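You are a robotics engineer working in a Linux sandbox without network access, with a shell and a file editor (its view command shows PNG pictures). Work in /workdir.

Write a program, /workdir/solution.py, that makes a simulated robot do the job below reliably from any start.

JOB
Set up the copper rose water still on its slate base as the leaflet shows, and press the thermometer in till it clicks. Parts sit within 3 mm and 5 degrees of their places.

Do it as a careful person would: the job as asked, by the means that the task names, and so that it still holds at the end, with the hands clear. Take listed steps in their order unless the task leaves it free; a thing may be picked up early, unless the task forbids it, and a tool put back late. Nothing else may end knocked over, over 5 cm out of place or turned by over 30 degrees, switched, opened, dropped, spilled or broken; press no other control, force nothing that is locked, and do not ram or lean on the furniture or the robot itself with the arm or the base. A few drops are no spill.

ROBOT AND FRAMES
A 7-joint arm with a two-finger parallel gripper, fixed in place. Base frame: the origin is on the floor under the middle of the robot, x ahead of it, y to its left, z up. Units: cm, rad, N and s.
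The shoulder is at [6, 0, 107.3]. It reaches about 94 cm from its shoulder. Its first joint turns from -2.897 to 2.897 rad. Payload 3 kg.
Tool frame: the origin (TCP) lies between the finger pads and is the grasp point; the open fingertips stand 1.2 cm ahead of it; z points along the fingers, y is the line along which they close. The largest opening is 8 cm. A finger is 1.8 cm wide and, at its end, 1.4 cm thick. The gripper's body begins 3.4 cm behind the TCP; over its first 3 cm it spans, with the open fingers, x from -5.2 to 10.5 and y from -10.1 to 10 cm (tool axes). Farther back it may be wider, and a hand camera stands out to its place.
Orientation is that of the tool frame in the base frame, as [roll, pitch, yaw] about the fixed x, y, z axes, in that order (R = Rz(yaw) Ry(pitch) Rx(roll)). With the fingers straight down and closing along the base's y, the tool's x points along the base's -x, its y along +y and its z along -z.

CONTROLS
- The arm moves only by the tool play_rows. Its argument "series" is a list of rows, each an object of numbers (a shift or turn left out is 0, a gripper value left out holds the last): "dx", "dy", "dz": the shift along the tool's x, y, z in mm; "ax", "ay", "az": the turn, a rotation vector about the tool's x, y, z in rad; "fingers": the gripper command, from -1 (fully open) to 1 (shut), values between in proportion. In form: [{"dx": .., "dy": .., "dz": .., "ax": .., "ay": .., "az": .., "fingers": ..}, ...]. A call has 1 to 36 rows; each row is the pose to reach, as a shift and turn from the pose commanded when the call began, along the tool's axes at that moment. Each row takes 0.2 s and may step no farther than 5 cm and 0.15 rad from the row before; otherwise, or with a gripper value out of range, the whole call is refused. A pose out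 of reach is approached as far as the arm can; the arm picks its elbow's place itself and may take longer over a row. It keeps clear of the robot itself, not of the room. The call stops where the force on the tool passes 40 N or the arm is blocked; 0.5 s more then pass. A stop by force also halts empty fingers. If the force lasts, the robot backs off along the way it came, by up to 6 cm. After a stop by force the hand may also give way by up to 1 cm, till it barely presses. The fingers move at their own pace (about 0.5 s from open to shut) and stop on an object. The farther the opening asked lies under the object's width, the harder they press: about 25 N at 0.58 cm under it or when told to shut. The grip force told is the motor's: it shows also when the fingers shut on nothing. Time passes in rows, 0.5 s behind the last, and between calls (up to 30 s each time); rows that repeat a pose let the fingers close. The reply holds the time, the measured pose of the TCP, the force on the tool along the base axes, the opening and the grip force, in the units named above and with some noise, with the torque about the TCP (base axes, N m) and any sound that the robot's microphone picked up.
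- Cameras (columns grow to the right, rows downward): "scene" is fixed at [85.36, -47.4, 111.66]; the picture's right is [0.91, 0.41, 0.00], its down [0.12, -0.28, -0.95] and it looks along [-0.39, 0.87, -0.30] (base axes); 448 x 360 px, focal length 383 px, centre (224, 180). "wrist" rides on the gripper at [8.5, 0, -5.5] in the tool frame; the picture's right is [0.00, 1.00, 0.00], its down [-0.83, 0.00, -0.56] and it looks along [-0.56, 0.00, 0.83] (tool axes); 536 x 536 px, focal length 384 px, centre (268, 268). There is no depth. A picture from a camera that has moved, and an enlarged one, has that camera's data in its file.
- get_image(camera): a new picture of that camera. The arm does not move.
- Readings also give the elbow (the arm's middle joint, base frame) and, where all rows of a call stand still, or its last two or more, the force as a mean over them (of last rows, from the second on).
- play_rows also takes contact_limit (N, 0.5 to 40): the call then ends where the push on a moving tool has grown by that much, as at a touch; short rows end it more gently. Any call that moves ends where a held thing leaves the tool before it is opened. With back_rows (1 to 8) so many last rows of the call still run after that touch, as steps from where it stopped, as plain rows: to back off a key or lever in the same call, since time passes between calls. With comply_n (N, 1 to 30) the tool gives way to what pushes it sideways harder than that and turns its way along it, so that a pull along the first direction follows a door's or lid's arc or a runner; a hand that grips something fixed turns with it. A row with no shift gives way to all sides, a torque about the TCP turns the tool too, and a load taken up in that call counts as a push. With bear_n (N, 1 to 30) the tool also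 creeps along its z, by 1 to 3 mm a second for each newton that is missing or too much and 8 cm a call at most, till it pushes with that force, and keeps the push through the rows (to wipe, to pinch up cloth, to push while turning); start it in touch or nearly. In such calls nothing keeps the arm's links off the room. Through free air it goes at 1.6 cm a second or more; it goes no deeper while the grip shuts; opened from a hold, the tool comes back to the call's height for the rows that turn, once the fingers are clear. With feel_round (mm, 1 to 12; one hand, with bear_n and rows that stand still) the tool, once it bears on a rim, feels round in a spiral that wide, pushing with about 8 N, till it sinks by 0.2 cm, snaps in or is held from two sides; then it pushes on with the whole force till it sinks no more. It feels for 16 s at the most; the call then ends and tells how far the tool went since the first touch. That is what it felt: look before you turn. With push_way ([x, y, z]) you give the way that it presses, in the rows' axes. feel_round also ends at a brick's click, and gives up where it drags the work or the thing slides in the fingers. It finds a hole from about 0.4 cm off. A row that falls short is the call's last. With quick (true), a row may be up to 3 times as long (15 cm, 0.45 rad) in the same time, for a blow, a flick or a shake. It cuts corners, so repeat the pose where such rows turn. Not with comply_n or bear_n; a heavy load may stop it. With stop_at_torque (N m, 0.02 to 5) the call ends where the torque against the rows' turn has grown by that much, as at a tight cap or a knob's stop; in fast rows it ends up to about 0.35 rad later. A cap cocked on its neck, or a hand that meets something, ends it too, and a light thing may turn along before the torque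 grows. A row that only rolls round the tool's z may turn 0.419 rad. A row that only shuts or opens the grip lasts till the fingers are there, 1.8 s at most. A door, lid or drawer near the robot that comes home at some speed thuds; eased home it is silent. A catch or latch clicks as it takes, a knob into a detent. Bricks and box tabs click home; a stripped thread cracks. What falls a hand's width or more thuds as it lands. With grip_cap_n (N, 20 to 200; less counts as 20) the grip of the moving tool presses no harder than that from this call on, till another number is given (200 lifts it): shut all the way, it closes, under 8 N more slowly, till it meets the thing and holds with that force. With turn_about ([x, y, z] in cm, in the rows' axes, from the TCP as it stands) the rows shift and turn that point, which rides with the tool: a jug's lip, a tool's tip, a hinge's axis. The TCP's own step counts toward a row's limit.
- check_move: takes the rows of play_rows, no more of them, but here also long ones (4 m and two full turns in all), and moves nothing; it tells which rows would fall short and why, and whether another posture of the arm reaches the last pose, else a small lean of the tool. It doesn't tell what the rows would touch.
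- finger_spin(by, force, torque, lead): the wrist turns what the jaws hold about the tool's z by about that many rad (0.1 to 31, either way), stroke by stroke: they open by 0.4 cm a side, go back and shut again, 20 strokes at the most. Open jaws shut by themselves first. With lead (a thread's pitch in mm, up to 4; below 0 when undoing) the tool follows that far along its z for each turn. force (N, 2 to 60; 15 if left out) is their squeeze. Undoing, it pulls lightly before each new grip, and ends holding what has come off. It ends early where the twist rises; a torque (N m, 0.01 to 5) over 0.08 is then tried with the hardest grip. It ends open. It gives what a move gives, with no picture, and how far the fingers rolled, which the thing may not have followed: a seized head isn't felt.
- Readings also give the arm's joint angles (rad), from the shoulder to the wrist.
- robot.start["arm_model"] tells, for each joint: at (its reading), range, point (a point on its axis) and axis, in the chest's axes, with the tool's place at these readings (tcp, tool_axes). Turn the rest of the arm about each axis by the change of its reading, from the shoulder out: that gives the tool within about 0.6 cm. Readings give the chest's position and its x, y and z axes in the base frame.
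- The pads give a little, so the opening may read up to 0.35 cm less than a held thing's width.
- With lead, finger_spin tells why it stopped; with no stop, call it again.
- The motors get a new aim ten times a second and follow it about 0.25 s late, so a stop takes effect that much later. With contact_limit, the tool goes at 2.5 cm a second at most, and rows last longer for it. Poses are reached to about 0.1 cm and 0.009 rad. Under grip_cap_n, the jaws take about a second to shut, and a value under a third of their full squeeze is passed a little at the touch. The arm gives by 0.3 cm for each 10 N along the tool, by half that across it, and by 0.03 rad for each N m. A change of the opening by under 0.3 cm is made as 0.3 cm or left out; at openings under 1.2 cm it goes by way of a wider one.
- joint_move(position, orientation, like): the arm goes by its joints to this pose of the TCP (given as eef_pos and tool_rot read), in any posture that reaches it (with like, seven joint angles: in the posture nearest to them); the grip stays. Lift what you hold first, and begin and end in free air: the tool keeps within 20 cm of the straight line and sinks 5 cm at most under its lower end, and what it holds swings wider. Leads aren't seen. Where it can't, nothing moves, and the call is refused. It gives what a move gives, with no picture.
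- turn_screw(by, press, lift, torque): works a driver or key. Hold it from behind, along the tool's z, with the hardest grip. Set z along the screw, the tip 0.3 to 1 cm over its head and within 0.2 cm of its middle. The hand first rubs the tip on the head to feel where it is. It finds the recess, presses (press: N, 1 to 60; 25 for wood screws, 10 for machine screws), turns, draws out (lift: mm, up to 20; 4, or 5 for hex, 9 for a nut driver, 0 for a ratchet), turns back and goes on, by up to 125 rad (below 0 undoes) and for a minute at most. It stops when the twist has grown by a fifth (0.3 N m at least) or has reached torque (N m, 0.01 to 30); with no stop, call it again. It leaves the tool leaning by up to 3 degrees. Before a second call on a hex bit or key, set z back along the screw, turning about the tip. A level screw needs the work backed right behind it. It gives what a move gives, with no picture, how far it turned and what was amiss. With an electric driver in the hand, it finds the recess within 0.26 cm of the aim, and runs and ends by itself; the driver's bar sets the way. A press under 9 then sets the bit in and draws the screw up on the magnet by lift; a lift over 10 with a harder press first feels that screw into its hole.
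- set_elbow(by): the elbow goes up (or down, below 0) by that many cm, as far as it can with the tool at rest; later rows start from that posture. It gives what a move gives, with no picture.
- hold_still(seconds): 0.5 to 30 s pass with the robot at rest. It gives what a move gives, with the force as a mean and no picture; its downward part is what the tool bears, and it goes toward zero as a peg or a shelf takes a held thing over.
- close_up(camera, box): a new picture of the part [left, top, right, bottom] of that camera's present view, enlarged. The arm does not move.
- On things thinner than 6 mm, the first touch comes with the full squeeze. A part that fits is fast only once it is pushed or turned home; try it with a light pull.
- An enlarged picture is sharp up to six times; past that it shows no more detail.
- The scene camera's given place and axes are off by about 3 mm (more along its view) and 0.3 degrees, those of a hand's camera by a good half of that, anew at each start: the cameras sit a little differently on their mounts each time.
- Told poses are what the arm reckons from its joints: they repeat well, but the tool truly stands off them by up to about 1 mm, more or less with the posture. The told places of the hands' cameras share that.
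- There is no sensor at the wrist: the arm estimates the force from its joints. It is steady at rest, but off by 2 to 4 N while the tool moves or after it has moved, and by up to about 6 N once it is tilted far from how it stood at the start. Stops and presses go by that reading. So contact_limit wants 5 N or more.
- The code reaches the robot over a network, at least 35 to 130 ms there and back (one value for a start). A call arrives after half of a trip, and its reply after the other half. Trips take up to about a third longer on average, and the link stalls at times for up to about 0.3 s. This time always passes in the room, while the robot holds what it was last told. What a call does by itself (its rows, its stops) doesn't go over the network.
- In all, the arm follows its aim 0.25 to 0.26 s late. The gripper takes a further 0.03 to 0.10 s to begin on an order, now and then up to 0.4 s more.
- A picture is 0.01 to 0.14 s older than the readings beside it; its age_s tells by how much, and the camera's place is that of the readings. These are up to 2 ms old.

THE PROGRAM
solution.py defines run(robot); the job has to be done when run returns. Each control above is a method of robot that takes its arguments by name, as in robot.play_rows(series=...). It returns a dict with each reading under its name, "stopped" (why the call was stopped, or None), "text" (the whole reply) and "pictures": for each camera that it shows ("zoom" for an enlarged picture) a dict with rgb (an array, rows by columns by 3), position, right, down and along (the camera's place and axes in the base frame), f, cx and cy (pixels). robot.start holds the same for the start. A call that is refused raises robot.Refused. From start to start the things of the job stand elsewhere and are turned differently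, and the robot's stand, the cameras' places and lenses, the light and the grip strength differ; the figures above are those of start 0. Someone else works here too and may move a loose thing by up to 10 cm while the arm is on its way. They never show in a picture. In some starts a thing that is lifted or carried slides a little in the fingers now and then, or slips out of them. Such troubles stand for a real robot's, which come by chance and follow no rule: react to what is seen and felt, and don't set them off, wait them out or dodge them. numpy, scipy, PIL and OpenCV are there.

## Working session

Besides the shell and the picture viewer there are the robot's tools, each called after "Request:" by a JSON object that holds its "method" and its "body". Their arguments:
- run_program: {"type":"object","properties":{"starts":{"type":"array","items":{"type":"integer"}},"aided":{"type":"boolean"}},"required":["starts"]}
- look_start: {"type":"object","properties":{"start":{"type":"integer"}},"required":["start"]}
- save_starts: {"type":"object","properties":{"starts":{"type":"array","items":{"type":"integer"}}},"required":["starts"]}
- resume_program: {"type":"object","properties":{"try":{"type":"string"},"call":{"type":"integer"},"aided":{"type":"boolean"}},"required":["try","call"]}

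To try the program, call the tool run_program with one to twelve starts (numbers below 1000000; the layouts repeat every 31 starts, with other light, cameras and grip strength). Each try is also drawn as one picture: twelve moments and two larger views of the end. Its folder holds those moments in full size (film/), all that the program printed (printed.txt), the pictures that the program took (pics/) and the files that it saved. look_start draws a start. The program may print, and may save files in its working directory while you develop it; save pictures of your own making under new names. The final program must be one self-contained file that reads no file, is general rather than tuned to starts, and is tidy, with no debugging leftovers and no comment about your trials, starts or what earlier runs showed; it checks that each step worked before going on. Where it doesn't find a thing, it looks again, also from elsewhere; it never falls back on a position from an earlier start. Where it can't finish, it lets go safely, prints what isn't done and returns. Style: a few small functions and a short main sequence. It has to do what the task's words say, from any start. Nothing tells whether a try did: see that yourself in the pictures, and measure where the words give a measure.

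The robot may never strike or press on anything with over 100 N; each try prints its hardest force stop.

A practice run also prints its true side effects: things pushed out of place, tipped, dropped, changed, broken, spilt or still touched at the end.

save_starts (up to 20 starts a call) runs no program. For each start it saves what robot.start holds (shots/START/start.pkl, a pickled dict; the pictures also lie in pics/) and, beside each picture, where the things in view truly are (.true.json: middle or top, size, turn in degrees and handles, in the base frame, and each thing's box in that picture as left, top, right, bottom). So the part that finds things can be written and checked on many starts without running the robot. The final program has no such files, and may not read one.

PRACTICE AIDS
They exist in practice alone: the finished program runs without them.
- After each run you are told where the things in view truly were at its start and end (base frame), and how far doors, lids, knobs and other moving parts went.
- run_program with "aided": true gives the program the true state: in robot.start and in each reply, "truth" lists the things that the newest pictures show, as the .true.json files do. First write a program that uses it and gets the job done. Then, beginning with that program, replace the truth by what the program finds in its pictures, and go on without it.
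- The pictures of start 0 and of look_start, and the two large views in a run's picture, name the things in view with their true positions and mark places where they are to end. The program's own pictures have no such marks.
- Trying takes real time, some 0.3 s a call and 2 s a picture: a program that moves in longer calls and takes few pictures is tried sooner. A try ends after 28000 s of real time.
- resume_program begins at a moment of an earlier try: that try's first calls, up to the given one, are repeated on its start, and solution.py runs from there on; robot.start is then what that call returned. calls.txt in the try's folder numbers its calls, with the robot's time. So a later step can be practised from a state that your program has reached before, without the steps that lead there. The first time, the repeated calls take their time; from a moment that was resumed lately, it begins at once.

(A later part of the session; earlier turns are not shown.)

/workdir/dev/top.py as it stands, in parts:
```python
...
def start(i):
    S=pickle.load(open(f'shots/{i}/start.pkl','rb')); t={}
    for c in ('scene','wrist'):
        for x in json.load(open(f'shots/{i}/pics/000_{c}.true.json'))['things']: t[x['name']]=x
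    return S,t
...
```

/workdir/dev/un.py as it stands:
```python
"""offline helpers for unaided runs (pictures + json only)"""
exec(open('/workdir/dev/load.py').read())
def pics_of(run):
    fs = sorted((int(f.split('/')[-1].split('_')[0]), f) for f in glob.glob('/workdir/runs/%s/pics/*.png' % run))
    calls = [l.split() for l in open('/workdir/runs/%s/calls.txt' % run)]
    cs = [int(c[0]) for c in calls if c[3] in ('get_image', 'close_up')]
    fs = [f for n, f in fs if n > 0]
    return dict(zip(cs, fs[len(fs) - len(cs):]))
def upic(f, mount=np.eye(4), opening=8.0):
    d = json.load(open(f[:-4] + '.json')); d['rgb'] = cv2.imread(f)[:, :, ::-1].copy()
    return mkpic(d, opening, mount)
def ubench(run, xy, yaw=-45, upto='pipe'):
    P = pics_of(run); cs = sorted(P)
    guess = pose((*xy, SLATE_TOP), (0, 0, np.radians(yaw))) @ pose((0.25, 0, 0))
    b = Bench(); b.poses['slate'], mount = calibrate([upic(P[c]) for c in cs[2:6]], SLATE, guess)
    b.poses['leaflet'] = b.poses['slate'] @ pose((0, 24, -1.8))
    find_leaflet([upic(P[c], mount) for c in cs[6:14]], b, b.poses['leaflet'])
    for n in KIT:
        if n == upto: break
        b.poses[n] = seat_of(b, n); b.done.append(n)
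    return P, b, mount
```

```bash
cd /workdir; cat dev/bias.py dev/ures.py; cat build.sh
```

```text
exec(open('/workdir/dev/tb.py').read())
R = {n: [] for n in KIT}; E = {n: [] for n in KIT}; SL = []
for d in sorted(d for p in sys.argv[1:] for d in glob.glob('runs/%s*' % p)):
    L = pickle.load(open(d + '/log.pkl', 'rb')); T = {}
    for e in L:
        for t in e.get('truth') or []: T[t['name']] = t
    S = [e for e in L if 'poses' in e]
    if not S: continue
    est = S[-1]['poses']; yaw = np.round(yaw_of(est['slate']) / (np.pi / 4)) * np.pi / 4; Rz = pose(turn=(0, 0, yaw))
    p = apply(inv(Rz), est['slate'][:3, 3]); p = np.round((p[:2] - [1.25, 1.8]) / 5) * 5 + [1.25, 1.8]; F = Rz @ pose((*p, 0))
    SL.append((inv(F) @ est['slate'])[:2, 3])
    for k, n in TITLES.items():
        if k not in T: continue
        c = np.array(T[k]['centre']); 
        if n == 'tripod': c = apply(pose(c, (0, 0, np.radians(T[k]['yaw']))), (0, -0.47, 0))
        nom = np.array([0 if n in ('pipe', 'thermometer') else -TOWER if n in LEFT else TOWER, 0])
        v = apply(inv(F), c)[:2] - nom
        if np.abs(v).max() < 0.6:
            R[n].append(v)
            if n in S[-1]['done']: E[n].append(apply(inv(F), est[n][:3, 3])[:2] - nom)
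print('slate est', np.mean(SL, 0).round(3), np.std(SL, 0).round(3), len(SL))
for n in KIT:
    if R[n]: print('%-12s' % n, len(R[n]), 'true', np.mean(R[n], 0).round(2), np.std(R[n], 0).round(2), 'max %.2f' % np.linalg.norm(R[n], axis=1).max(), 'est', np.mean(E[n], 0).round(2) if E[n] else '')
"""ures.py run x y upto name:px,py,pz ...  -> dev/_state.py for an unaided run"""
exec(open('/workdir/dev/un.py').read())
import sys
P, b, mount = ubench(sys.argv[1], tuple(map(float, sys.argv[2:4])), upto=sys.argv[4])
for a in sys.argv[5:]:
    n, p = a.split(':'); b.poses[n] = pose(eval(p), (0, 0, -np.pi / 4))
open('dev/_state.py', 'w').write('''def restore(robot):
    robot.start.setdefault("pictures", {})
    if "wrist" not in robot.start["pictures"]: robot.start["pictures"]["wrist"] = robot.get_image(camera="wrist")["pictures"]["wrist"]
    hand, bench = Hand(robot), Bench()
    bench.poses = {k: np.array(v) for k, v in %r.items()}
    bench.done, hand.mount = %r, np.array(%r)
    HAND[:] = [hand]; hand.look()
    return hand, bench
''' % ({k: v.tolist() for k, v in b.poses.items()}, b.done, mount.tolist()))
#!/bin/bash
# usage: build.sh [dev files...]
cd /workdir
python3 - "$@" <<'P'
import sys, glob, re
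text = ''
for f in sorted(glob.glob('src/*.py')) + sys.argv[1:]:
    t = open(f).read().strip('\n')
    text += ('' if not text else '\n\n\n') + t
open('solution.py', 'w').write(re.sub(r'\n{4,}', '\n\n\n', text) + '\n')
P
python3 -m py_compile solution.py && echo built $(wc -l < solution.py)
```

```bash
cd /workdir && cat runs/037_start210/printed.txt; head -5 runs/037_start210/calls.txt | cut -c1-300; wc -l runs/037_start210/calls.txt; grep -n -i -E "force|40" runs/037_start210/calls.txt | cut -c1-200 | head -20
```

```text
boiler: it is not where it was
1 4.0 s play_rows
2 4.8 s set_elbow
3 4.9 s get_image
4 8.5 s play_rows
5 9.6 s set_elbow
369 runs/037_start210/calls.txt
18:18 40.9 s play_rows
40:40 105.2 s play_rows
61:61 140.8 s play_rows
62:62 140.9 s close_up
140:140 279.7 s close_up
173:173 340.8 s play_rows
208:208 403.3 s play_rows
209:209 403.3 s close_up
210:210 405.2 s play_rows
211:211 406.4 s play_rows
212:212 409.5 s play_rows
230:230 440.4 s play_rows
240:240 455.1 s get_image
340:340 635.8 s play_rows
```

View /workdir/runs/037_start210/film.png

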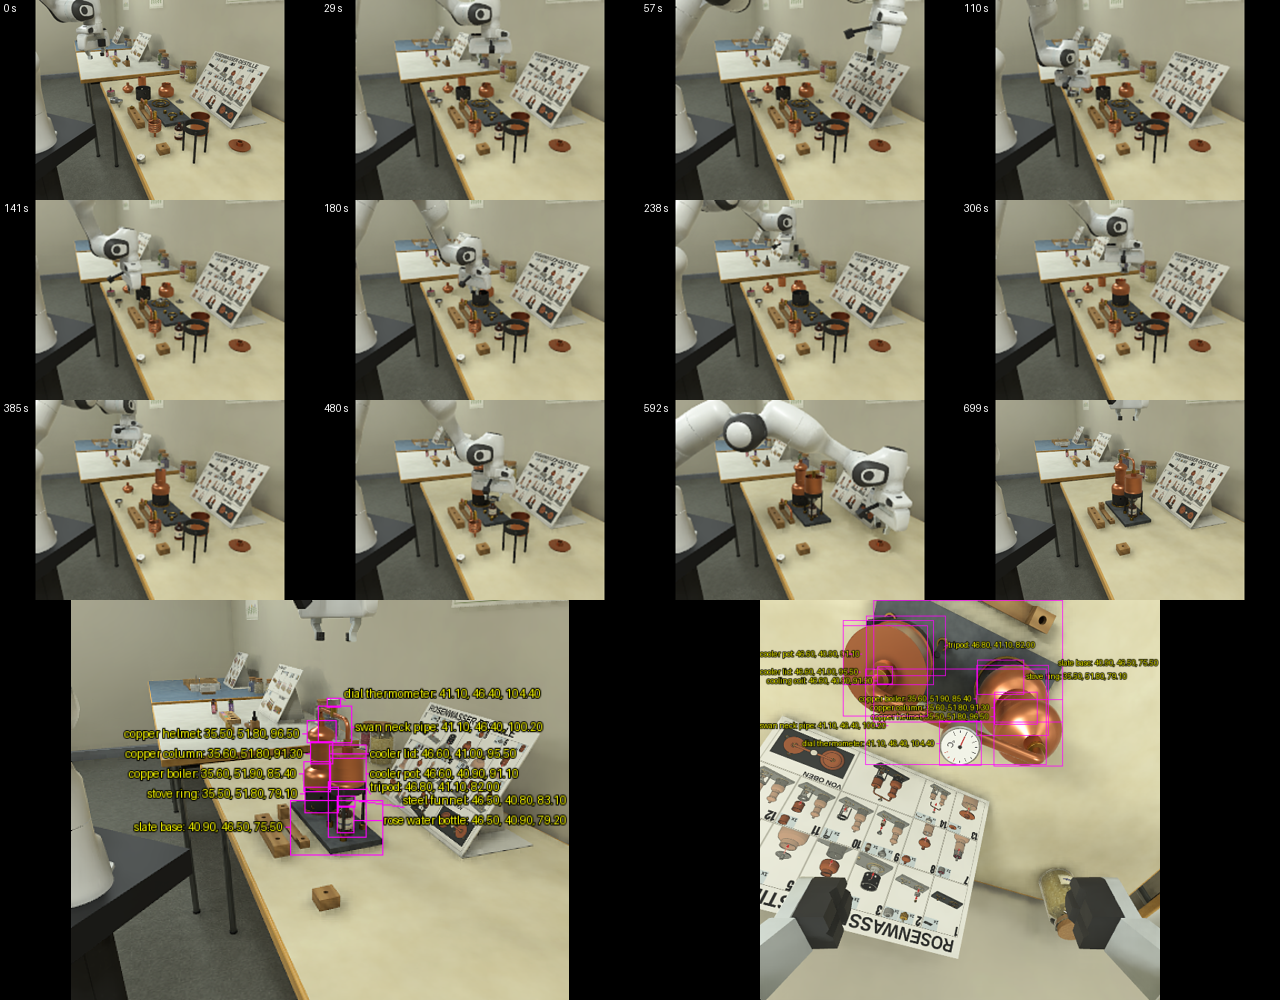

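```bash
cd /workdir && cat dev/log.py dev/e7.py dev/calls.py dev/ed.py; cat src/12_kit.py
```

```text
import pickle, time, json
np.set_printoptions(precision=2, suppress=True, linewidth=200)
LONG = dict(zip(['burner','wick','ring','boiler','sieve','column','basket','helmet','bottle','funnel','tripod','pot','coil','lid','pipe','thermometer'],
 ['spirit burner','wick holder','stove ring','copper boiler','sieve plate','copper column','petal basket','copper helmet','rose water bottle','steel funnel','tripod','cooler pot','cooling coil','cooler lid','swan neck pipe','dial thermometer']))
def true_pose(x):
    c = np.array([*x['centre'][:2], x['foot_top_z'][0]]); a = np.radians(x['yaw'])
    F = pose(c, (0, 0, a))
    if x['name'] == 'tripod': F = F @ pose((0, -0.47, 0))
    return F
class Tap:
    """dev only: records every call"""
    def __init__(s, robot):
        s._r = robot; s.start = robot.start; s.Refused = robot.Refused; s.log = []; s.tag = ''; s.last = robot.start; s.truth = robot.start.get('truth')
    def __getattr__(s, name):
        f = getattr(s._r, name)
        def call(**kw):
            r = f(**kw)
            if 'eef_pos' in r: s.last = r
            if r.get('truth'): s.truth = r['truth']
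            e = dict(n=len(s.log) + 1, name=name, tag=s.tag, kw={k: v for k, v in kw.items() if k != 'series'}, rows=len(kw.get('series', [])), truth=r.get('truth') if r['pictures'] else None,
                     state={k: v for k, v in s.last.items() if k not in ('pictures', 'truth', 'text', 'arm_model')}, text=r['text'])
            for p in r['pictures'].values(): e['pic'] = {k: v for k, v in p.items() if k != 'rgb'}
            s.log.append(e)
            return r
        return call
    def save(s): pickle.dump(s.log, open('log.pkl', 'wb'))
import traceback, sys
T0 = time.time(); NOTE = []; G = globals()
def say(*a): NOTE.append(' '.join(map(str, a)))
def wrap(f):
    old = G[f.__name__[2:]]; G[f.__name__[2:]] = lambda *a, **k: f(old, *a, **k)
def tr(hand, name):
    x = [x for x in hand.robot.truth or [] if x['name'] == LONG[name]]
    return x[0] if x else None
def centre(name, F):
    P = SKINS[name]; return apply(F, (P.min(0) + P.max(0)) / 2 * [0, 0, 1] + 0)
def err(hand, name, F):
    x = tr(hand, name)
    if x and name == 'tripod' and x['tilt'] < 5: x = dict(x, centre=true_pose(x)[:3, 3] + [0, 0, 6.15])
    return 'lean %.1f' % np.degrees(lean_of(F)) if x is None else 'e%s t%s/%.1f' % ((centre(name, F) - x['centre']).round(2), x['tilt'], np.degrees(lean_of(F)))
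HAND = []
@wrap
def w_see(f, hand, bench, name, frame, spread):
    hand.robot.tag = 'see ' + name; F, s = f(hand, bench, name, frame, spread); hand.robot.log[-1].update(guess=frame, fit=F, poses=dict(bench.poses), done=list(bench.done), mount=hand.mount); hand.robot.tag = ''
    say(' see#%d %.2f d%s' % (len(hand.robot.log), s, (F - frame)[:3, 3].round(2)), err(hand, name, F)); return F, s
@wrap
def w_check_grip(f, hand):
    hand.robot.tag = 'grip ' + hand.held; g = hand.grip.part
    try: f(hand)
    finally:
        hand.robot.log[-1].update(guess=hand.tool @ g, fit=hand.tool @ hand.grip.part, hold=tuple(hand.grip.hold), mount=hand.mount); hand.robot.tag = ''
        d = hand.grip.part @ inv(g)
        say(' grip#%d w%.2f d%s%s' % (len(hand.robot.log), hand.opening, d[:3, 3].round(2), turn_of(d).round(2)), err(hand, hand.held, hand.tool @ hand.grip.part))
@wrap
def w_lower(f, hand, seat, depth):
    f(hand, seat, depth); say(' lower#%d h%.2f' % (len(hand.robot.log), above(hand, seat)), 'touch' if hand.reply['stopped'] else '')
@wrap
def w_choose_grip(f, bench, name, seats, holds, *ig):
    t = time.time(); g = f(bench, name, seats, holds, *ig)
    say(' plan lean %.0f->%.0f' % (np.degrees(lean_of(bench.poses[name])), np.degrees(lean_of(seats[0]))), 'none' if g is None else 'tilt %.0f hold %.1f pick %.1f seat %.1f' % (180 - np.degrees(lean_of(g.part)), g.hold.height,
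        awkwardness(name, bench.poses[name], g, bench.gauge(name)), best_seat(name, seats, g, bench.gauge(name))[0]), '%.0fs' % (time.time() - t)); return g
@wrap
def w_fit_part(f, hand, bench, name):
    HAND[:] = [hand]; say(name, '#%d' % len(hand.robot.log), 't%.0f/%.0f' % (hand.reply['clock'], time.time() - T0)); hand.robot.log[-1].update(poses=dict(bench.poses), done=list(bench.done), mount=hand.mount); f(hand, bench, name)
@wrap
def w_set_aside(f, hand, bench, name, grip, seats):
    say(' ASIDE', name); f(hand, bench, name, grip, seats)
@wrap
def w_shift_leaflet(f, hand, bench, name):
    a = bench.poses['leaflet']; f(hand, bench, name); d = inv(a) @ bench.poses['leaflet']; say(' LEAFLET#%d' % len(hand.robot.log), d[:3, 3], turn_of(d))
@wrap
def w_free_hand(f, hand, bench):
    say(' TROUBLE#%d' % len(hand.robot.log), sys.exc_info()[1]); f(hand, bench)
@wrap
def w_survey(f, hand, bench):
    HAND[:] = [hand]; m = bench.missing()
    if m: say(' SURVEY#%d' % len(hand.robot.log), m if len(m) < 16 else '')
    f(hand, bench)
@wrap
def w_find_tumbled(f, pictures, bench, name, spot):
    t = time.time(); F, s = f(pictures, bench, name, spot); hand = HAND[0]
    hand.robot.log[-1].setdefault('hunts', []).append(dict(name=name, spot=spot, fit=F, score=s, poses=dict(bench.poses), mount=hand.mount))
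    say(' HUNT#%d' % len(hand.robot.log), name, spot.round(1), '%.2f' % s, '' if F is None else err(hand, name, F), '%.0fs' % (time.time() - t)); return F, s
@wrap
def w_review(f, hand, bench):
    d = list(bench.done); f(hand, bench)
    if d != bench.done: say(' UNDONE', set(d) - set(bench.done))
@wrap
def w_press_in(f, hand, bench):
    n = len(hand.robot.log); seat = pose(seat_of(bench, hand.held)[:3, 3], (0, 0, yaw_of(hand.tool @ hand.grip.part))); goal = seat @ inv(hand.grip.part)
    try: f(hand, bench)
    finally: say(' press', *['%s%s F%.0f%s;' % ({k[0]: v for k, v in e['kw'].items() if k in ('bear_n', 'feel_round')} or '', (e['state']['eef_pos'] - goal[:3, 3]).round(2), e['state']['ft_force'][2], ' SNAP' * ('heard' in e['text'])) for e in hand.robot.log[n + 2:]])
def traced(robot, body):
    robot = robot if isinstance(robot, Tap) else Tap(robot)
    try: body(robot)
    except BaseException: say(traceback.format_exc()); print(traceback.format_exc()[-600:])
    robot.save(); open('note.txt', 'w').write('\n'.join(NOTE) + '\n'); print('calls', len(robot.log), 'time %.0f' % (time.time() - T0))
_run = run
def run(robot): traced(robot, _run)
exec(open('/workdir/dev/load.py').read())
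import sys
L=pickle.load(open(sys.argv[1]+'/log.pkl','rb'))
for e in L[int(sys.argv[2])-1:int(sys.argv[3])]:
    s=e['state']; T=pose(s['eef_pos'],Rotation.from_euler('xyz',s['tool_rot']).as_rotvec())
    if 'pic' in e: print(e['n'],e['name'],e['tag']); continue
    print(e['n'],e['name'],e['rows'],e['kw'] or '',np.round(s['eef_pos'],2),'pol',polar(T)[[1,3,4,5]].round(2),'q',np.round(s['joint angles'],1),'F',np.round(s['ft_force'],0),'w',s['grip_width'],s['stopped'] or '')
    if len(sys.argv)>4: print('    ',e['text'][:int(sys.argv[4])].replace('\n',' | '))
"""tiny edit helper: sub(file, old, new), between(file, a, b, new)"""
import glob
def path(k): return glob.glob('/workdir/src/%s*' % k)[0] if '/' not in k else '/workdir/' + k
def sub(k, old, new, n=1):
    s = open(path(k)).read(); assert s.count(old) >= 1, (k, old); assert n != 1 or s.count(old) == 1, (k, old, s.count(old))
    open(path(k), 'w').write(s.replace(old, new))
def cut(k, a, b, new):
    s = open(path(k)).read(); i = s.index(a); j = s.index(b, i + 1) if b else len(s)
    open(path(k), 'w').write(s[:i] + new + s[j:])

def middle_of(shape):
    return np.mean([apply(body.frame, [0, 0, body.profile[:, 1].mean()]) for body in shape], 0)


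def skin(shape):
    """Points on the whole surface of a shape."""
    points = []
    for body in shape:
        for a, b in zip(body.profile, body.profile[1:]):
            for r, z in np.linspace(a, b, int(np.linalg.norm(b - a) / 0.3) + 2):
                angle = np.linspace(0, 2 * np.pi, int(20 * r) + 1, endpoint=False)
                points.append(apply(body.frame, np.c_[r * np.cos(angle), r * np.sin(angle), z + 0 * angle]))
    return np.vstack(points)


def boxes(*limits):
    """Points that fill these boxes (x from, x to, y from, y to, z from, z to)."""
    return np.vstack([grid(*[np.linspace(a, b, int((b - a) / 0.6) + 2) for a, b in np.reshape(box, (3, 2))]) for box in limits])


TABLE, SLATE_TOP, TOWER, PIPE_BAR = 74.0, 75.8, 7.75, 5.76
PIPE_LEG = grid([TOWER], [0], np.arange(2.3, 5.2, 0.7))
PIPE_LINE = np.vstack([PIPE_LEG * [-1, 1, 1], grid(np.linspace(-7, 7, 16), [0], [PIPE_BAR]), PIPE_LEG[::-1]])
SKINS = {name: skin(shape) for name, shape in SHAPES.items()}
SKINS["slate"] = np.vstack([skin(SLATE), boxes([-14.6, 14.2, -6.5, 6.5, -1.8, 0],      # the slate itself
                                               [-7, 11, -18.5, -14.5, -1.8, 1.2],      # the rack
                                               [27.6, 31.8, -16.1, -11.9, -1.8, 0.7],  # the block
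                                               [-9.4, 8.9, -11.9, -9.1, -1.8, -1],     # the pipe's cradle
                                               [-9.4, -6.6, -11.9, -9.1, -1, 2.1],
                                               [6.1, 8.9, -11.9, -9.1, -1, 0],
                                               [-61, -37, 34, 34.5, -1.8, 11],         # the jars
                                               [-61, -37, 34, 42, -1.8, -1.5])])
SKINS["leaflet"] = np.vstack([apply(pose(turn=(1.065, 0, 0)), boxes([-21.5, 21.5, 0, 31, 0, 0.3])), boxes([-21.5, 21.5, 0, 20, 0, 0.3])])

# Where a part may wait in a holder, in the slate's frame.
HOLDERS = {"wick": (-4.8, -16.5, .6), "funnel": (.7, -16.5, -.3), "coil": (7.7, -16.5, -1.2),
           "thermometer": (29.7, -14, .1), "pipe": (-.27, -10.47, -1.2)}

# A place to hold a part: the height of the pads' middle, the width there, the radius if it is a wall
# that is pinched, how much wider the fingers stand as they come and go, and the axis of what is held.
Hold = namedtuple("Hold", "height width wall slack axis", defaults=(0, 1.3, pose()))

# The parts in the leaflet's order: what each goes on, how far its foot is above the foot of that, how
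# deep it goes in, and where to hold it. Further holds serve for turning it over.
Part = namedtuple("Part", "title on rise depth holds")
KIT = {
    "burner": Part("spirit burner", "slate", 0, 0.6, [Hold(1.8, 4.7), Hold(0.8, 4.7)]),
    "wick": Part("wick holder", "burner", 2.6, 0.6, [Hold(1.7, 2.05), Hold(1.0, 2.05)]),
    "ring": Part("stove ring", "slate", 0, 5.1, [Hold(5.6, 0.4, 4.22), Hold(1.0, 0.4, 4.22)]),
    "boiler": Part("boiler", "ring", 5.82, 0.7, [Hold(6.85, 5.55)]),
    "sieve": Part("sieve plate", "boiler", 5.78, 1.8, [Hold(1.4, 1.1, slack=0.6), Hold(0.1, 4.9)]),
    "column": Part("column", "boiler", 6.58, 1.4, [Hold(4.9, 5.7), Hold(2.0, 5.7)]),
    "basket": Part("petal basket", "column", 1.4, 4.8, [Hold(5.1, 1.1, slack=0.6), Hold(1.6, 4.9)]),
    "helmet": Part("helmet", "column", 5.2, 1.8, [Hold(5.7, 1.8), Hold(0.0, 4.9)]),
    "bottle": Part("bottle", "slate", 0, 1.2, [Hold(4.0, 3.7), Hold(1.5, 3.7)]),
    "funnel": Part("funnel", "bottle", 5.3, 1.5, [Hold(3.6, 4.2), Hold(3.0, 4.2)]),
    "tripod": Part("tripod", "slate", 0, 9.4, [Hold(11.4, 0.45, 3.83), *(Hold(8.5, 0.78, axis=leg.frame) for leg in SHAPES["tripod"][1:])]),
    "pot": Part("cooler pot", "tripod", 11.4, 0.9, [Hold(6.5, 0.45, 3.78), Hold(0.0, 7.15, slack=0.85)]),
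    "coil": Part("cooling coil", "pot", -0.96, 8.75, [Hold(10.2, 1.6), Hold(5.3, 5.2)]),
    "lid": Part("cooler lid", "coil", 8.15, 3.2, [Hold(2.0, 2.5), Hold(-0.4, 7.1, slack=0.9)]),
    "pipe": Part("swan neck pipe", "coil", 10.16, 1.2,
                 [Hold(7.45, 1.56), *(Hold(along, 0.94, slack=0.8, axis=SHAPES["pipe"][4].frame) for along in (-2.3, 2.3, -5.3, 5.3)),
                  Hold(3.3, 0.94, axis=pose((TOWER, 0, 0))), Hold(3.4, 1.68, axis=pose((-TOWER, 0, 0)))]),
    "thermometer": Part("thermometer", "pipe", 6.6, 1.1, [Hold(1.95, 3.0), Hold(1.5, 3.0)]),
}
LEFT = ("burner", "wick", "ring", "boiler", "sieve", "column", "basket", "helmet")
TURNS = {"tripod": 3, "pipe": 1}        # the parts that are not round, and how many ways round they fit
TOP_HEAVY = ("sieve", "helmet", "lid")  # laid quite on their sides, these would fall over onto their tops


def rests(name):
    """The turns (rotation vectors) with which a part can lie on a level top, upright first."""
    if name == "tripod":
        return [(lean, 0, 0) for lean in (0, 1.44, np.pi)]
    hull = ConvexHull(np.vstack([body.profile * [side, 1] for body in SHAPES[name] for side in (1, -1)]))
    lengths = np.linalg.norm(np.diff(hull.points[hull.simplices], axis=1)[:, 0], axis=1)
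    leans = np.arccos(-hull.equations[lengths > 0.15 * np.ptp(hull.points, axis=0).max(), 1])
    return [(0, lean, 0) for lean in np.unique([0, *leans.round(2)])]


def resting(name, frame, spot):
    """A part turned as in frame, with its middle over spot and its lowest point level with it."""
    points = apply(frame, SKINS[name])
    return pose(spot - [*apply(frame, middle_of(SHAPES[name]))[:2], points[:, 2].min()]) @ frame
```

```bash
cd /workdir && ./build.sh dev/log.py dev/e7.py
```

```text
built 1470
```

Request:
{"method": "run_program", "body": {"starts": [210], "aided": true}}

```text
start 210: the program ran to its end; ended at 703 s after 380 calls; force stops 0; side effects: none; picture: runs/038_start210/film.png
truly, at the start (base frame, cm): spirit burner middle [9.0, 47.4, 75.6], turned -60.0 degrees; wick holder middle [26.0, 38.0, 77.7], turned -45.0 degrees; stove ring middle [21.2, 59.3, 77.3], turned -52.0 degrees; copper boiler middle [31.7, 69.3, 77.8], turned 110.0 degrees; sieve plate middle [42.7, 62.6, 74.9], turned 145.0 degrees; copper column middle [9.3, 79.9, 77.1], turned -23.0 degrees; petal basket middle [1.2, 55.2, 76.8], turned -130.0 degrees; copper helmet middle [6.9, 65.5, 77.1], turned 118.0 degrees; rose water bottle middle [54.8, 26.2, 77.4], turned -7.0 degrees; steel funnel middle [15.5, 42.5, 76.0], turned 151.0 degrees; tripod middle [63.7, 17.9, 80.2], turned -45.0 degrees; cooler pot middle [61.2, 33.9, 77.9], turned 48.0 degrees; cooling coil middle [45.6, 23.0, 79.7], turned -168.0 degrees; cooler lid middle [77.7, 29.5, 75.1], turned -51.0 degrees; swan neck pipe middle [33.4, 39.1, 78.5], turned -45.0 degrees; dial thermometer middle [48.4, 6.1, 75.3], turned 0.0 degrees
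truly, at the end (base frame, cm): stove ring middle [35.5, 51.8, 79.1], turned -67.0 degrees; copper boiler middle [35.6, 51.8, 85.4], turned 111.0 degrees; copper column middle [35.6, 51.8, 91.3], turned -142.0 degrees; copper helmet middle [35.6, 51.8, 96.5], turned 96.0 degrees; rose water bottle middle [46.5, 40.8, 79.2], turned -82.0 degrees; steel funnel middle [46.5, 40.8, 83.1], turned 151.0 degrees; tripod middle [46.8, 41.2, 82.0], turned -45.0 degrees; cooler pot middle [46.6, 41.0, 91.1], turned 20.0 degrees; cooling coil middle [46.6, 41.0, 91.9], turned -153.0 degrees; cooler lid middle [46.5, 40.9, 95.5], turned -22.0 degrees; swan neck pipe middle [41.0, 46.3, 100.2], turned -44.0 degrees; dial thermometer middle [41.0, 46.3, 104.4], turned 34.0 degrees; slate base middle [40.9, 46.5, 75.5], turned -45.0 degrees
boiler: it slipped out of the fingers
sieve plate: it slipped out of the fingers
calls 380 time 666
```

```bash
cd /workdir && awk '{printf "%s %s %s(%.1f) | ", $1,$2,substr($4,1,5),$2-p; p=$2; if (NR%8==0) print ""}' runs/037_start210/calls.txt; echo; cat runs/038_start210/note.txt | tail -32
```

```text
1 4.0 play_(4.0) | 2 4.8 set_e(0.8) | 3 4.9 get_i(0.1) | 4 8.5 play_(3.6) | 5 9.6 set_e(1.1) | 6 9.6 get_i(0.0) | 7 15.7 play_(6.1) | 8 15.7 get_i(0.0) | 
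9 17.7 play_(2.0) | 10 17.8 get_i(0.1) | 11 23.2 play_(5.4) | 12 23.3 get_i(0.1) | 13 28.6 play_(5.3) | 14 33.0 play_(4.4) | 15 33.0 get_i(0.0) | 16 37.0 play_(4.0) | 
17 37.1 get_i(0.1) | 18 40.9 play_(3.8) | 19 41.0 get_i(0.1) | 20 45.9 play_(4.9) | 21 46.0 get_i(0.1) | 22 48.8 play_(2.8) | 23 48.8 get_i(0.0) | 24 51.8 play_(3.0) | 
25 51.9 get_i(0.1) | 26 54.9 play_(3.0) | 27 54.9 get_i(0.0) | 28 57.3 play_(2.4) | 29 57.4 get_i(0.1) | 30 60.1 play_(2.7) | 31 60.2 get_i(0.1) | 32 63.0 play_(2.8) | 
33 63.0 get_i(0.0) | 34 65.6 play_(2.6) | 35 65.7 get_i(0.1) | 36 98.4 play_(32.7) | 37 98.4 get_i(0.0) | 38 103.7 play_(5.3) | 39 103.7 close(0.0) | 40 105.2 play_(1.5) | 
41 107.2 play_(2.0) | 42 108.5 play_(1.3) | 43 110.5 play_(2.0) | 44 111.8 play_(1.3) | 45 111.9 close(0.1) | 46 116.0 play_(4.1) | 47 116.0 close(0.0) | 48 118.1 play_(2.1) | 
49 120.2 play_(2.1) | 50 121.2 play_(1.0) | 51 123.1 play_(1.9) | 52 123.2 close(0.1) | 53 125.9 play_(2.7) | 54 125.9 get_i(0.0) | 55 132.8 play_(6.9) | 56 132.9 close(0.1) | 
57 134.3 play_(1.4) | 58 136.2 play_(1.9) | 59 137.6 play_(1.4) | 60 139.5 play_(1.9) | 61 140.8 play_(1.3) | 62 140.9 close(0.1) | 63 143.5 play_(2.6) | 64 143.6 close(0.1) | 
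65 145.5 play_(1.9) | 66 147.6 play_(2.1) | 67 148.6 play_(1.0) | 68 150.5 play_(1.9) | 69 150.6 close(0.1) | 70 153.4 play_(2.8) | 71 153.5 get_i(0.1) | 72 160.8 play_(7.3) | 
73 160.9 close(0.1) | 74 162.3 play_(1.4) | 75 164.1 play_(1.8) | 76 165.2 play_(1.1) | 77 167.2 play_(2.0) | 78 168.3 play_(1.1) | 79 168.3 close(0.0) | 80 171.1 play_(2.8) | 
81 171.2 close(0.1) | 82 173.2 play_(2.0) | 83 176.6 play_(3.4) | 84 179.5 play_(2.9) | 85 180.4 play_(0.9) | 86 182.4 play_(2.0) | 87 182.4 close(0.0) | 88 184.9 play_(2.5) | 
89 184.9 get_i(0.0) | 90 189.8 play_(4.9) | 91 189.9 close(0.1) | 92 190.9 play_(1.0) | 93 192.9 play_(2.0) | 94 195.8 play_(2.9) | 95 195.9 get_i(0.1) | 96 199.5 play_(3.6) | 
97 199.6 get_i(0.1) | 98 204.3 play_(4.7) | 99 204.4 get_i(0.1) | 100 207.8 play_(3.4) | 101 207.8 get_i(0.0) | 102 209.4 play_(1.6) | 103 209.5 get_i(0.1) | 104 212.7 play_(3.2) | 
105 212.7 get_i(0.0) | 106 221.1 play_(8.4) | 107 221.1 get_i(0.0) | 108 224.3 play_(3.2) | 109 224.4 get_i(0.1) | 110 225.8 play_(1.4) | 111 225.8 get_i(0.0) | 112 229.2 play_(3.4) | 
113 229.3 get_i(0.1) | 114 238.4 play_(9.1) | 115 238.4 get_i(0.0) | 116 241.8 play_(3.4) | 117 241.9 get_i(0.1) | 118 243.5 play_(1.6) | 119 243.5 get_i(0.0) | 120 246.7 play_(3.2) | 
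121 246.8 get_i(0.1) | 122 254.4 play_(7.6) | 123 254.4 get_i(0.0) | 124 256.9 play_(2.5) | 125 256.9 get_i(0.0) | 126 261.8 play_(4.9) | 127 261.8 close(0.0) | 128 263.2 play_(1.4) | 
129 265.0 play_(1.8) | 130 266.1 play_(1.1) | 131 268.1 play_(2.0) | 132 269.4 play_(1.3) | 133 269.5 close(0.1) | 134 272.6 play_(3.1) | 135 272.6 close(0.0) | 136 274.6 play_(2.0) | 
137 276.7 play_(2.1) | 138 277.7 play_(1.0) | 139 279.6 play_(1.9) | 140 279.7 close(0.1) | 141 281.8 play_(2.1) | 142 281.8 get_i(0.0) | 143 290.9 play_(9.1) | 144 293.2 play_(2.3) | 
145 293.3 close(0.1) | 146 294.7 play_(1.4) | 147 296.4 play_(1.7) | 148 297.6 play_(1.2) | 149 299.5 play_(1.9) | 150 300.7 play_(1.2) | 151 300.7 close(0.0) | 152 306.3 play_(5.6) | 
153 308.3 play_(2.0) | 154 308.3 close(0.0) | 155 310.2 play_(1.9) | 156 311.3 play_(1.1) | 157 314.5 play_(3.2) | 158 315.2 play_(0.7) | 159 317.1 play_(1.9) | 160 317.2 close(0.1) | 
161 320.6 play_(3.4) | 162 320.8 get_i(0.2) | 163 325.7 play_(4.9) | 164 325.7 close(0.0) | 165 327.1 play_(1.4) | 166 328.9 play_(1.8) | 167 330.2 play_(1.3) | 168 332.2 play_(2.0) | 
169 333.3 play_(1.1) | 170 333.4 close(0.1) | 171 338.6 play_(5.2) | 172 338.8 close(0.2) | 173 340.8 play_(2.0) | 174 341.8 play_(1.0) | 175 344.9 play_(3.1) | 176 345.9 play_(1.0) | 
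177 347.8 play_(1.9) | 178 347.9 close(0.1) | 179 351.4 play_(3.5) | 180 352.2 set_e(0.8) | 181 352.3 get_i(0.1) | 182 359.3 play_(7.0) | 183 359.3 close(0.0) | 184 360.9 play_(1.6) | 
185 362.6 play_(1.7) | 186 363.6 play_(1.0) | 187 365.5 play_(1.9) | 188 366.6 play_(1.1) | 189 366.7 close(0.1) | 190 370.9 play_(4.2) | 191 370.9 close(0.0) | 192 372.7 play_(1.8) | 
193 375.8 play_(3.1) | 194 379.0 play_(3.2) | 195 379.9 play_(0.9) | 196 381.9 play_(2.0) | 197 381.9 close(0.0) | 198 385.2 play_(3.3) | 199 385.3 get_i(0.1) | 200 391.3 play_(6.0) | 
201 391.3 close(0.0) | 202 392.8 play_(1.5) | 203 394.5 play_(1.7) | 204 396.0 play_(1.5) | 205 398.0 play_(2.0) | 206 399.3 play_(1.3) | 207 399.4 close(0.1) | 208 403.3 play_(3.9) | 
209 403.3 close(0.0) | 210 405.2 play_(1.9) | 211 406.4 play_(1.2) | 212 409.5 play_(3.1) | 213 410.5 play_(1.0) | 214 412.4 play_(1.9) | 215 412.5 close(0.1) | 216 416.0 play_(3.5) | 
217 416.0 get_i(0.0) | 218 422.4 play_(6.4) | 219 423.6 play_(1.2) | 220 423.6 close(0.0) | 221 425.1 play_(1.5) | 222 427.1 play_(2.0) | 223 428.4 play_(1.3) | 224 430.4 play_(2.0) | 
225 431.5 play_(1.1) | 226 431.6 close(0.1) | 227 435.4 play_(3.8) | 228 435.4 close(0.0) | 229 437.5 play_(2.1) | 230 440.4 play_(2.9) | 231 441.4 play_(1.0) | 232 442.7 play_(1.3) | 
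233 444.7 play_(2.0) | 234 446.6 play_(1.9) | 235 447.9 play_(1.3) | 236 448.9 play_(1.0) | 237 450.9 play_(2.0) | 238 450.9 close(0.0) | 239 455.1 play_(4.2) | 240 455.1 get_i(0.0) | 
241 460.9 play_(5.8) | 242 461.0 close(0.1) | 243 462.4 play_(1.4) | 244 464.2 play_(1.8) | 245 465.5 play_(1.3) | 246 467.5 play_(2.0) | 247 468.6 play_(1.1) | 248 468.7 close(0.1) | 
249 474.5 play_(5.8) | 250 474.6 close(0.1) | 251 476.5 play_(1.9) | 252 477.4 play_(0.9) | 253 480.4 play_(3.0) | 254 481.3 play_(0.9) | 255 483.3 play_(2.0) | 256 483.3 close(0.0) | 
257 487.1 play_(3.8) | 258 487.1 get_i(0.0) | 259 495.0 play_(7.9) | 260 495.0 close(0.0) | 261 496.5 play_(1.5) | 262 498.3 play_(1.8) | 263 499.9 play_(1.6) | 264 501.9 play_(2.0) | 
265 503.0 play_(1.1) | 266 503.0 close(0.0) | 267 506.4 play_(3.4) | 268 506.4 close(0.0) | 269 508.5 play_(2.1) | 270 514.8 play_(6.3) | 271 518.0 play_(3.2) | 272 518.9 play_(0.9) | 
273 520.9 play_(2.0) | 274 520.9 close(0.0) | 275 524.3 play_(3.4) | 276 524.3 get_i(0.0) | 277 529.9 play_(5.6) | 278 530.0 close(0.1) | 279 531.4 play_(1.4) | 280 533.4 play_(2.0) | 
281 535.0 play_(1.6) | 282 536.9 play_(1.9) | 283 538.1 play_(1.2) | 284 538.1 close(0.0) | 285 541.2 play_(3.1) | 286 541.3 close(0.1) | 287 543.4 play_(2.1) | 288 545.9 play_(2.5) | 
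289 546.7 play_(0.8) | 290 548.6 play_(1.9) | 291 548.7 close(0.1) | 292 551.6 play_(2.9) | 293 551.6 get_i(0.0) | 294 557.6 play_(6.0) | 295 557.7 close(0.1) | 296 559.1 play_(1.4) | 
297 560.9 play_(1.8) | 298 562.0 play_(1.1) | 299 563.9 play_(1.9) | 300 565.1 play_(1.2) | 301 565.1 close(0.0) | 302 568.6 play_(3.5) | 303 568.7 close(0.1) | 304 570.6 play_(1.9) | 
305 576.4 play_(5.8) | 306 579.5 play_(3.1) | 307 580.5 play_(1.0) | 308 582.4 play_(1.9) | 309 582.5 close(0.1) | 310 586.0 play_(3.5) | 311 586.0 get_i(0.0) | 312 592.2 play_(6.2) | 
313 592.2 close(0.0) | 314 593.7 play_(1.5) | 315 595.6 play_(1.9) | 316 596.8 play_(1.2) | 317 598.7 play_(1.9) | 318 600.0 play_(1.3) | 319 600.1 close(0.1) | 320 604.2 play_(4.1) | 
321 604.2 close(0.0) | 322 606.2 play_(2.0) | 323 608.3 play_(2.1) | 324 611.5 play_(3.2) | 325 612.4 play_(0.9) | 326 614.4 play_(2.0) | 327 614.4 close(0.0) | 328 616.7 play_(2.3) | 
329 616.8 get_i(0.1) | 330 622.8 play_(6.0) | 331 622.9 close(0.1) | 332 624.3 play_(1.4) | 333 626.1 play_(1.8) | 334 627.4 play_(1.3) | 335 629.4 play_(2.0) | 336 630.5 play_(1.1) | 
337 630.6 close(0.1) | 338 633.7 play_(3.1) | 339 633.7 close(0.0) | 340 635.8 play_(2.1) | 341 638.7 play_(2.9) | 342 639.7 play_(1.0) | 343 641.6 play_(1.9) | 344 641.7 close(0.1) | 
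345 646.1 play_(4.4) | 346 646.1 get_i(0.0) | 347 652.3 play_(6.2) | 348 652.3 close(0.0) | 349 653.7 play_(1.4) | 350 655.4 play_(1.7) | 351 656.8 play_(1.4) | 352 658.7 play_(1.9) | 
353 660.1 play_(1.4) | 354 660.1 close(0.0) | 355 664.9 play_(4.8) | 356 665.0 close(0.1) | 357 666.3 play_(1.3) | 358 668.1 play_(1.8) | 359 670.0 play_(1.9) | 360 687.2 play_(17.2) | 
361 688.1 play_(0.9) | 362 690.2 play_(2.1) | 363 692.5 play_(2.3) | 364 693.4 play_(0.9) | 365 694.4 play_(1.0) | 366 695.3 play_(0.9) | 367 697.2 play_(1.9) | 368 697.3 close(0.1) | 
369 698.8 play_(1.5) | 
 grip#297 w0.32 d[-0.    0.02  0.04][-0.   -0.   -0.01] e[ 0.05  0.06 -0.06] t0/0.2
 lower#299 h0.02 
 see#302 0.52 d[ 0.04 -0.01 -0.04] e[ 0.09  0.03 -0.06] t0/0.4
coil #302 t565/456
 plan lean 0->0 tilt 0 hold 10.2 pick 0.0 seat 0.0 1s
 see#306 0.53 d[-0.03 -0.02 -0.04] e[ 0.06  0.01 -0.05] t0/0.4
 grip#312 w1.57 d[-0.06  0.01  0.04][-0.    0.   -0.01] e[-0.01  0.08 -0.03] t0/0.6
 grip#314 w1.57 d[-0.06 -0.03  0.02][0.   0.01 0.  ] e[-0.01  0.08 -0.08] t1/0.7
 lower#317 h-0.06 
 see#320 0.46 d[-0.03  0.04 -0.  ] e[ 0.03 -0.04  0.03] t0/0.2
lid #320 t599/494
 plan lean 0->0 tilt 0 hold 2.0 pick 0.0 seat 0.0 0s
 see#324 0.67 d[ 0.1   0.01 -0.  ] e[ 0.05  0.07 -0.04] t0/0.1
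 grip#330 w2.44 d[0.   0.01 0.03][-0.    0.   -0.01] e[ 0.03  0.05 -0.02] t0/0.1
 grip#332 w2.44 d[ 0.01 -0.02  0.02][-0.    0.   -0.01] e[-0.    0.06 -0.03] t0/0.3
 lower#335 h-0.07 
 see#338 0.68 d[-0.05  0.02  0.  ] e[-0.02  0.05 -0.02] t0/0.2
pipe #338 t632/535
 plan lean 0->0 tilt 0 hold 7.5 pick 0.0 seat 0.0 0s
 see#342 0.56 d[ 0.03  0.03 -0.03] e[ 0.09  0.06 -0.11] t0/0.4
 grip#348 w1.51 d[-0.04 -0.02 -0.02][-0.  0. -0.] e[ 0.03  0.06 -0.09] t0/0.6
 grip#350 w1.51 d[0.06 0.02 0.02][ 0. -0.  0.] e[ 0.03  0.06 -0.05] t1/0.2
 lower#352 h0.00 
 see#355 0.57 d[ 0.04  0.05 -0.12] e[ 0.1   0.02 -0.09] t0/0.3
thermometer #355 t659/567
 plan lean 0->0 tilt 0 hold 1.9 pick 0.0 seat 0.0 0s
 see#359 0.73 d[ 0.12  0.04 -0.05] e[ 0.04  0.02 -0.02] t0/0.1
 grip#365 w2.90 d[-0.03  0.01  0.02][ 0.   -0.    0.01] e[ 0.1   0.01 -0.08] t0/0.1
 grip#367 w2.90 d[-0.   -0.01  0.01][-0.    0.    0.01] e[ 0.06  0.08 -0.02] t0/0.4
 lower#370 h0.54 touch
 press [0.08 0.07 0.54] F4; [-0.06 -0.04  0.53] F3; {'b': 10}[-0.02 -0.01  0.48] F10; {'b': 17}[-0.02  0.01  0.32] F17; {'b': 24}[-0.    0.02 -0.11] F24 SNAP; [-0.01  0.01 -0.11] F13; [-0.01  0.01 -0.11] F13;
 see#379 0.75 d[-0.04 -0.05 -0.05] e[ 0.06  0.1  -0.11] t0/0.4
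```

```bash
cd /workdir && cat > solution.py <<'E'
def run(robot):
    print(robot.start.get("stopped"), robot.start.get("text", "")[:900])
E
```

```text
(no output)
```

Request:
{"method": "resume_program", "body": {"try": "037_start210", "call": 360}}

```text
start 210: the program ran to its end; ended at 687 s after 0 calls; force stops 0; side effects: still thermometer is still touched; picture: runs/039_start210/film.png
truly, at the start (base frame, cm): spirit burner middle [9.0, 47.4, 75.6], turned -60.0 degrees; wick holder middle [26.0, 38.0, 77.7], turned -45.0 degrees; stove ring middle [21.2, 59.3, 77.3], turned -52.0 degrees; copper boiler middle [31.7, 69.3, 77.8], turned 110.0 degrees; sieve plate middle [42.7, 62.6, 74.9], turned 145.0 degrees; copper column middle [9.3, 79.9, 77.1], turned -23.0 degrees; petal basket middle [1.2, 55.2, 76.8], turned -130.0 degrees; copper helmet middle [6.9, 65.5, 77.1], turned 118.0 degrees; rose water bottle middle [54.8, 26.2, 77.4], turned -7.0 degrees; steel funnel middle [15.5, 42.5, 76.0], turned 151.0 degrees; tripod middle [63.7, 17.9, 80.2], turned -45.0 degrees; cooler pot middle [61.2, 33.9, 77.9], turned 48.0 degrees; cooling coil middle [45.6, 23.0, 79.7], turned -168.0 degrees; cooler lid middle [77.7, 29.5, 75.1], turned -51.0 degrees; swan neck pipe middle [33.4, 39.1, 78.5], turned -45.0 degrees; dial thermometer middle [48.4, 6.1, 75.3], turned 0.0 degrees
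truly, at the end (base frame, cm): stove ring middle [35.5, 51.8, 79.1], turned -66.0 degrees; copper boiler middle [35.6, 51.9, 85.4], turned 95.0 degrees; copper column middle [35.6, 51.8, 91.3], turned -140.0 degrees; copper helmet middle [35.5, 51.9, 96.5], turned 99.0 degrees; rose water bottle middle [46.5, 40.9, 79.2], turned -82.0 degrees; steel funnel middle [46.5, 40.8, 83.1], turned 152.0 degrees; tripod middle [46.8, 41.1, 82.0], turned -45.0 degrees; cooler pot middle [46.6, 40.9, 91.1], turned 19.0 degrees; cooling coil middle [46.6, 41.0, 91.9], turned -151.0 degrees; cooler lid middle [46.6, 41.0, 95.5], turned -20.0 degrees; swan neck pipe middle [41.1, 46.5, 100.3], turned -44.0 degrees; dial thermometer middle [41.1, 46.6, 104.8], turned 44.0 degrees; slate base middle [40.9, 46.5, 75.5], turned -45.0 degrees; leaflet middle [66.4, 63.8, 87.3], turned -48.0 degrees
None clock: 687.2
eef_pos: [41.13, 46.65, 105.58]
tool_rot: [-3.14, 0.002, -1.965]
ft_force: [1.5, -2.7, 9.0]
mean force: [0.42, -0.05, 9.61]
ft_torque: [0.18, -0.12, -0.1]
grip_width: 2.87
grip_force: 39.9
joint angles: [0.658, 0.126, 0.278, 1.957, -0.04, 1.065, -0.222]
elbow: [14.0, 9.0, 137.69]
joints allow a turn about the tool's z of: [2.269, -3.491]
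the tool went since the first touch: [-0.02, 0.21, -0.48]
chest position: [-0.02, -0.02, 107.3]
chest axes: [[1.0, 0.0, 0.0001], [0.0, 1.0, 0.0002], [-0.0001, -0.0002, 1.0]]
```

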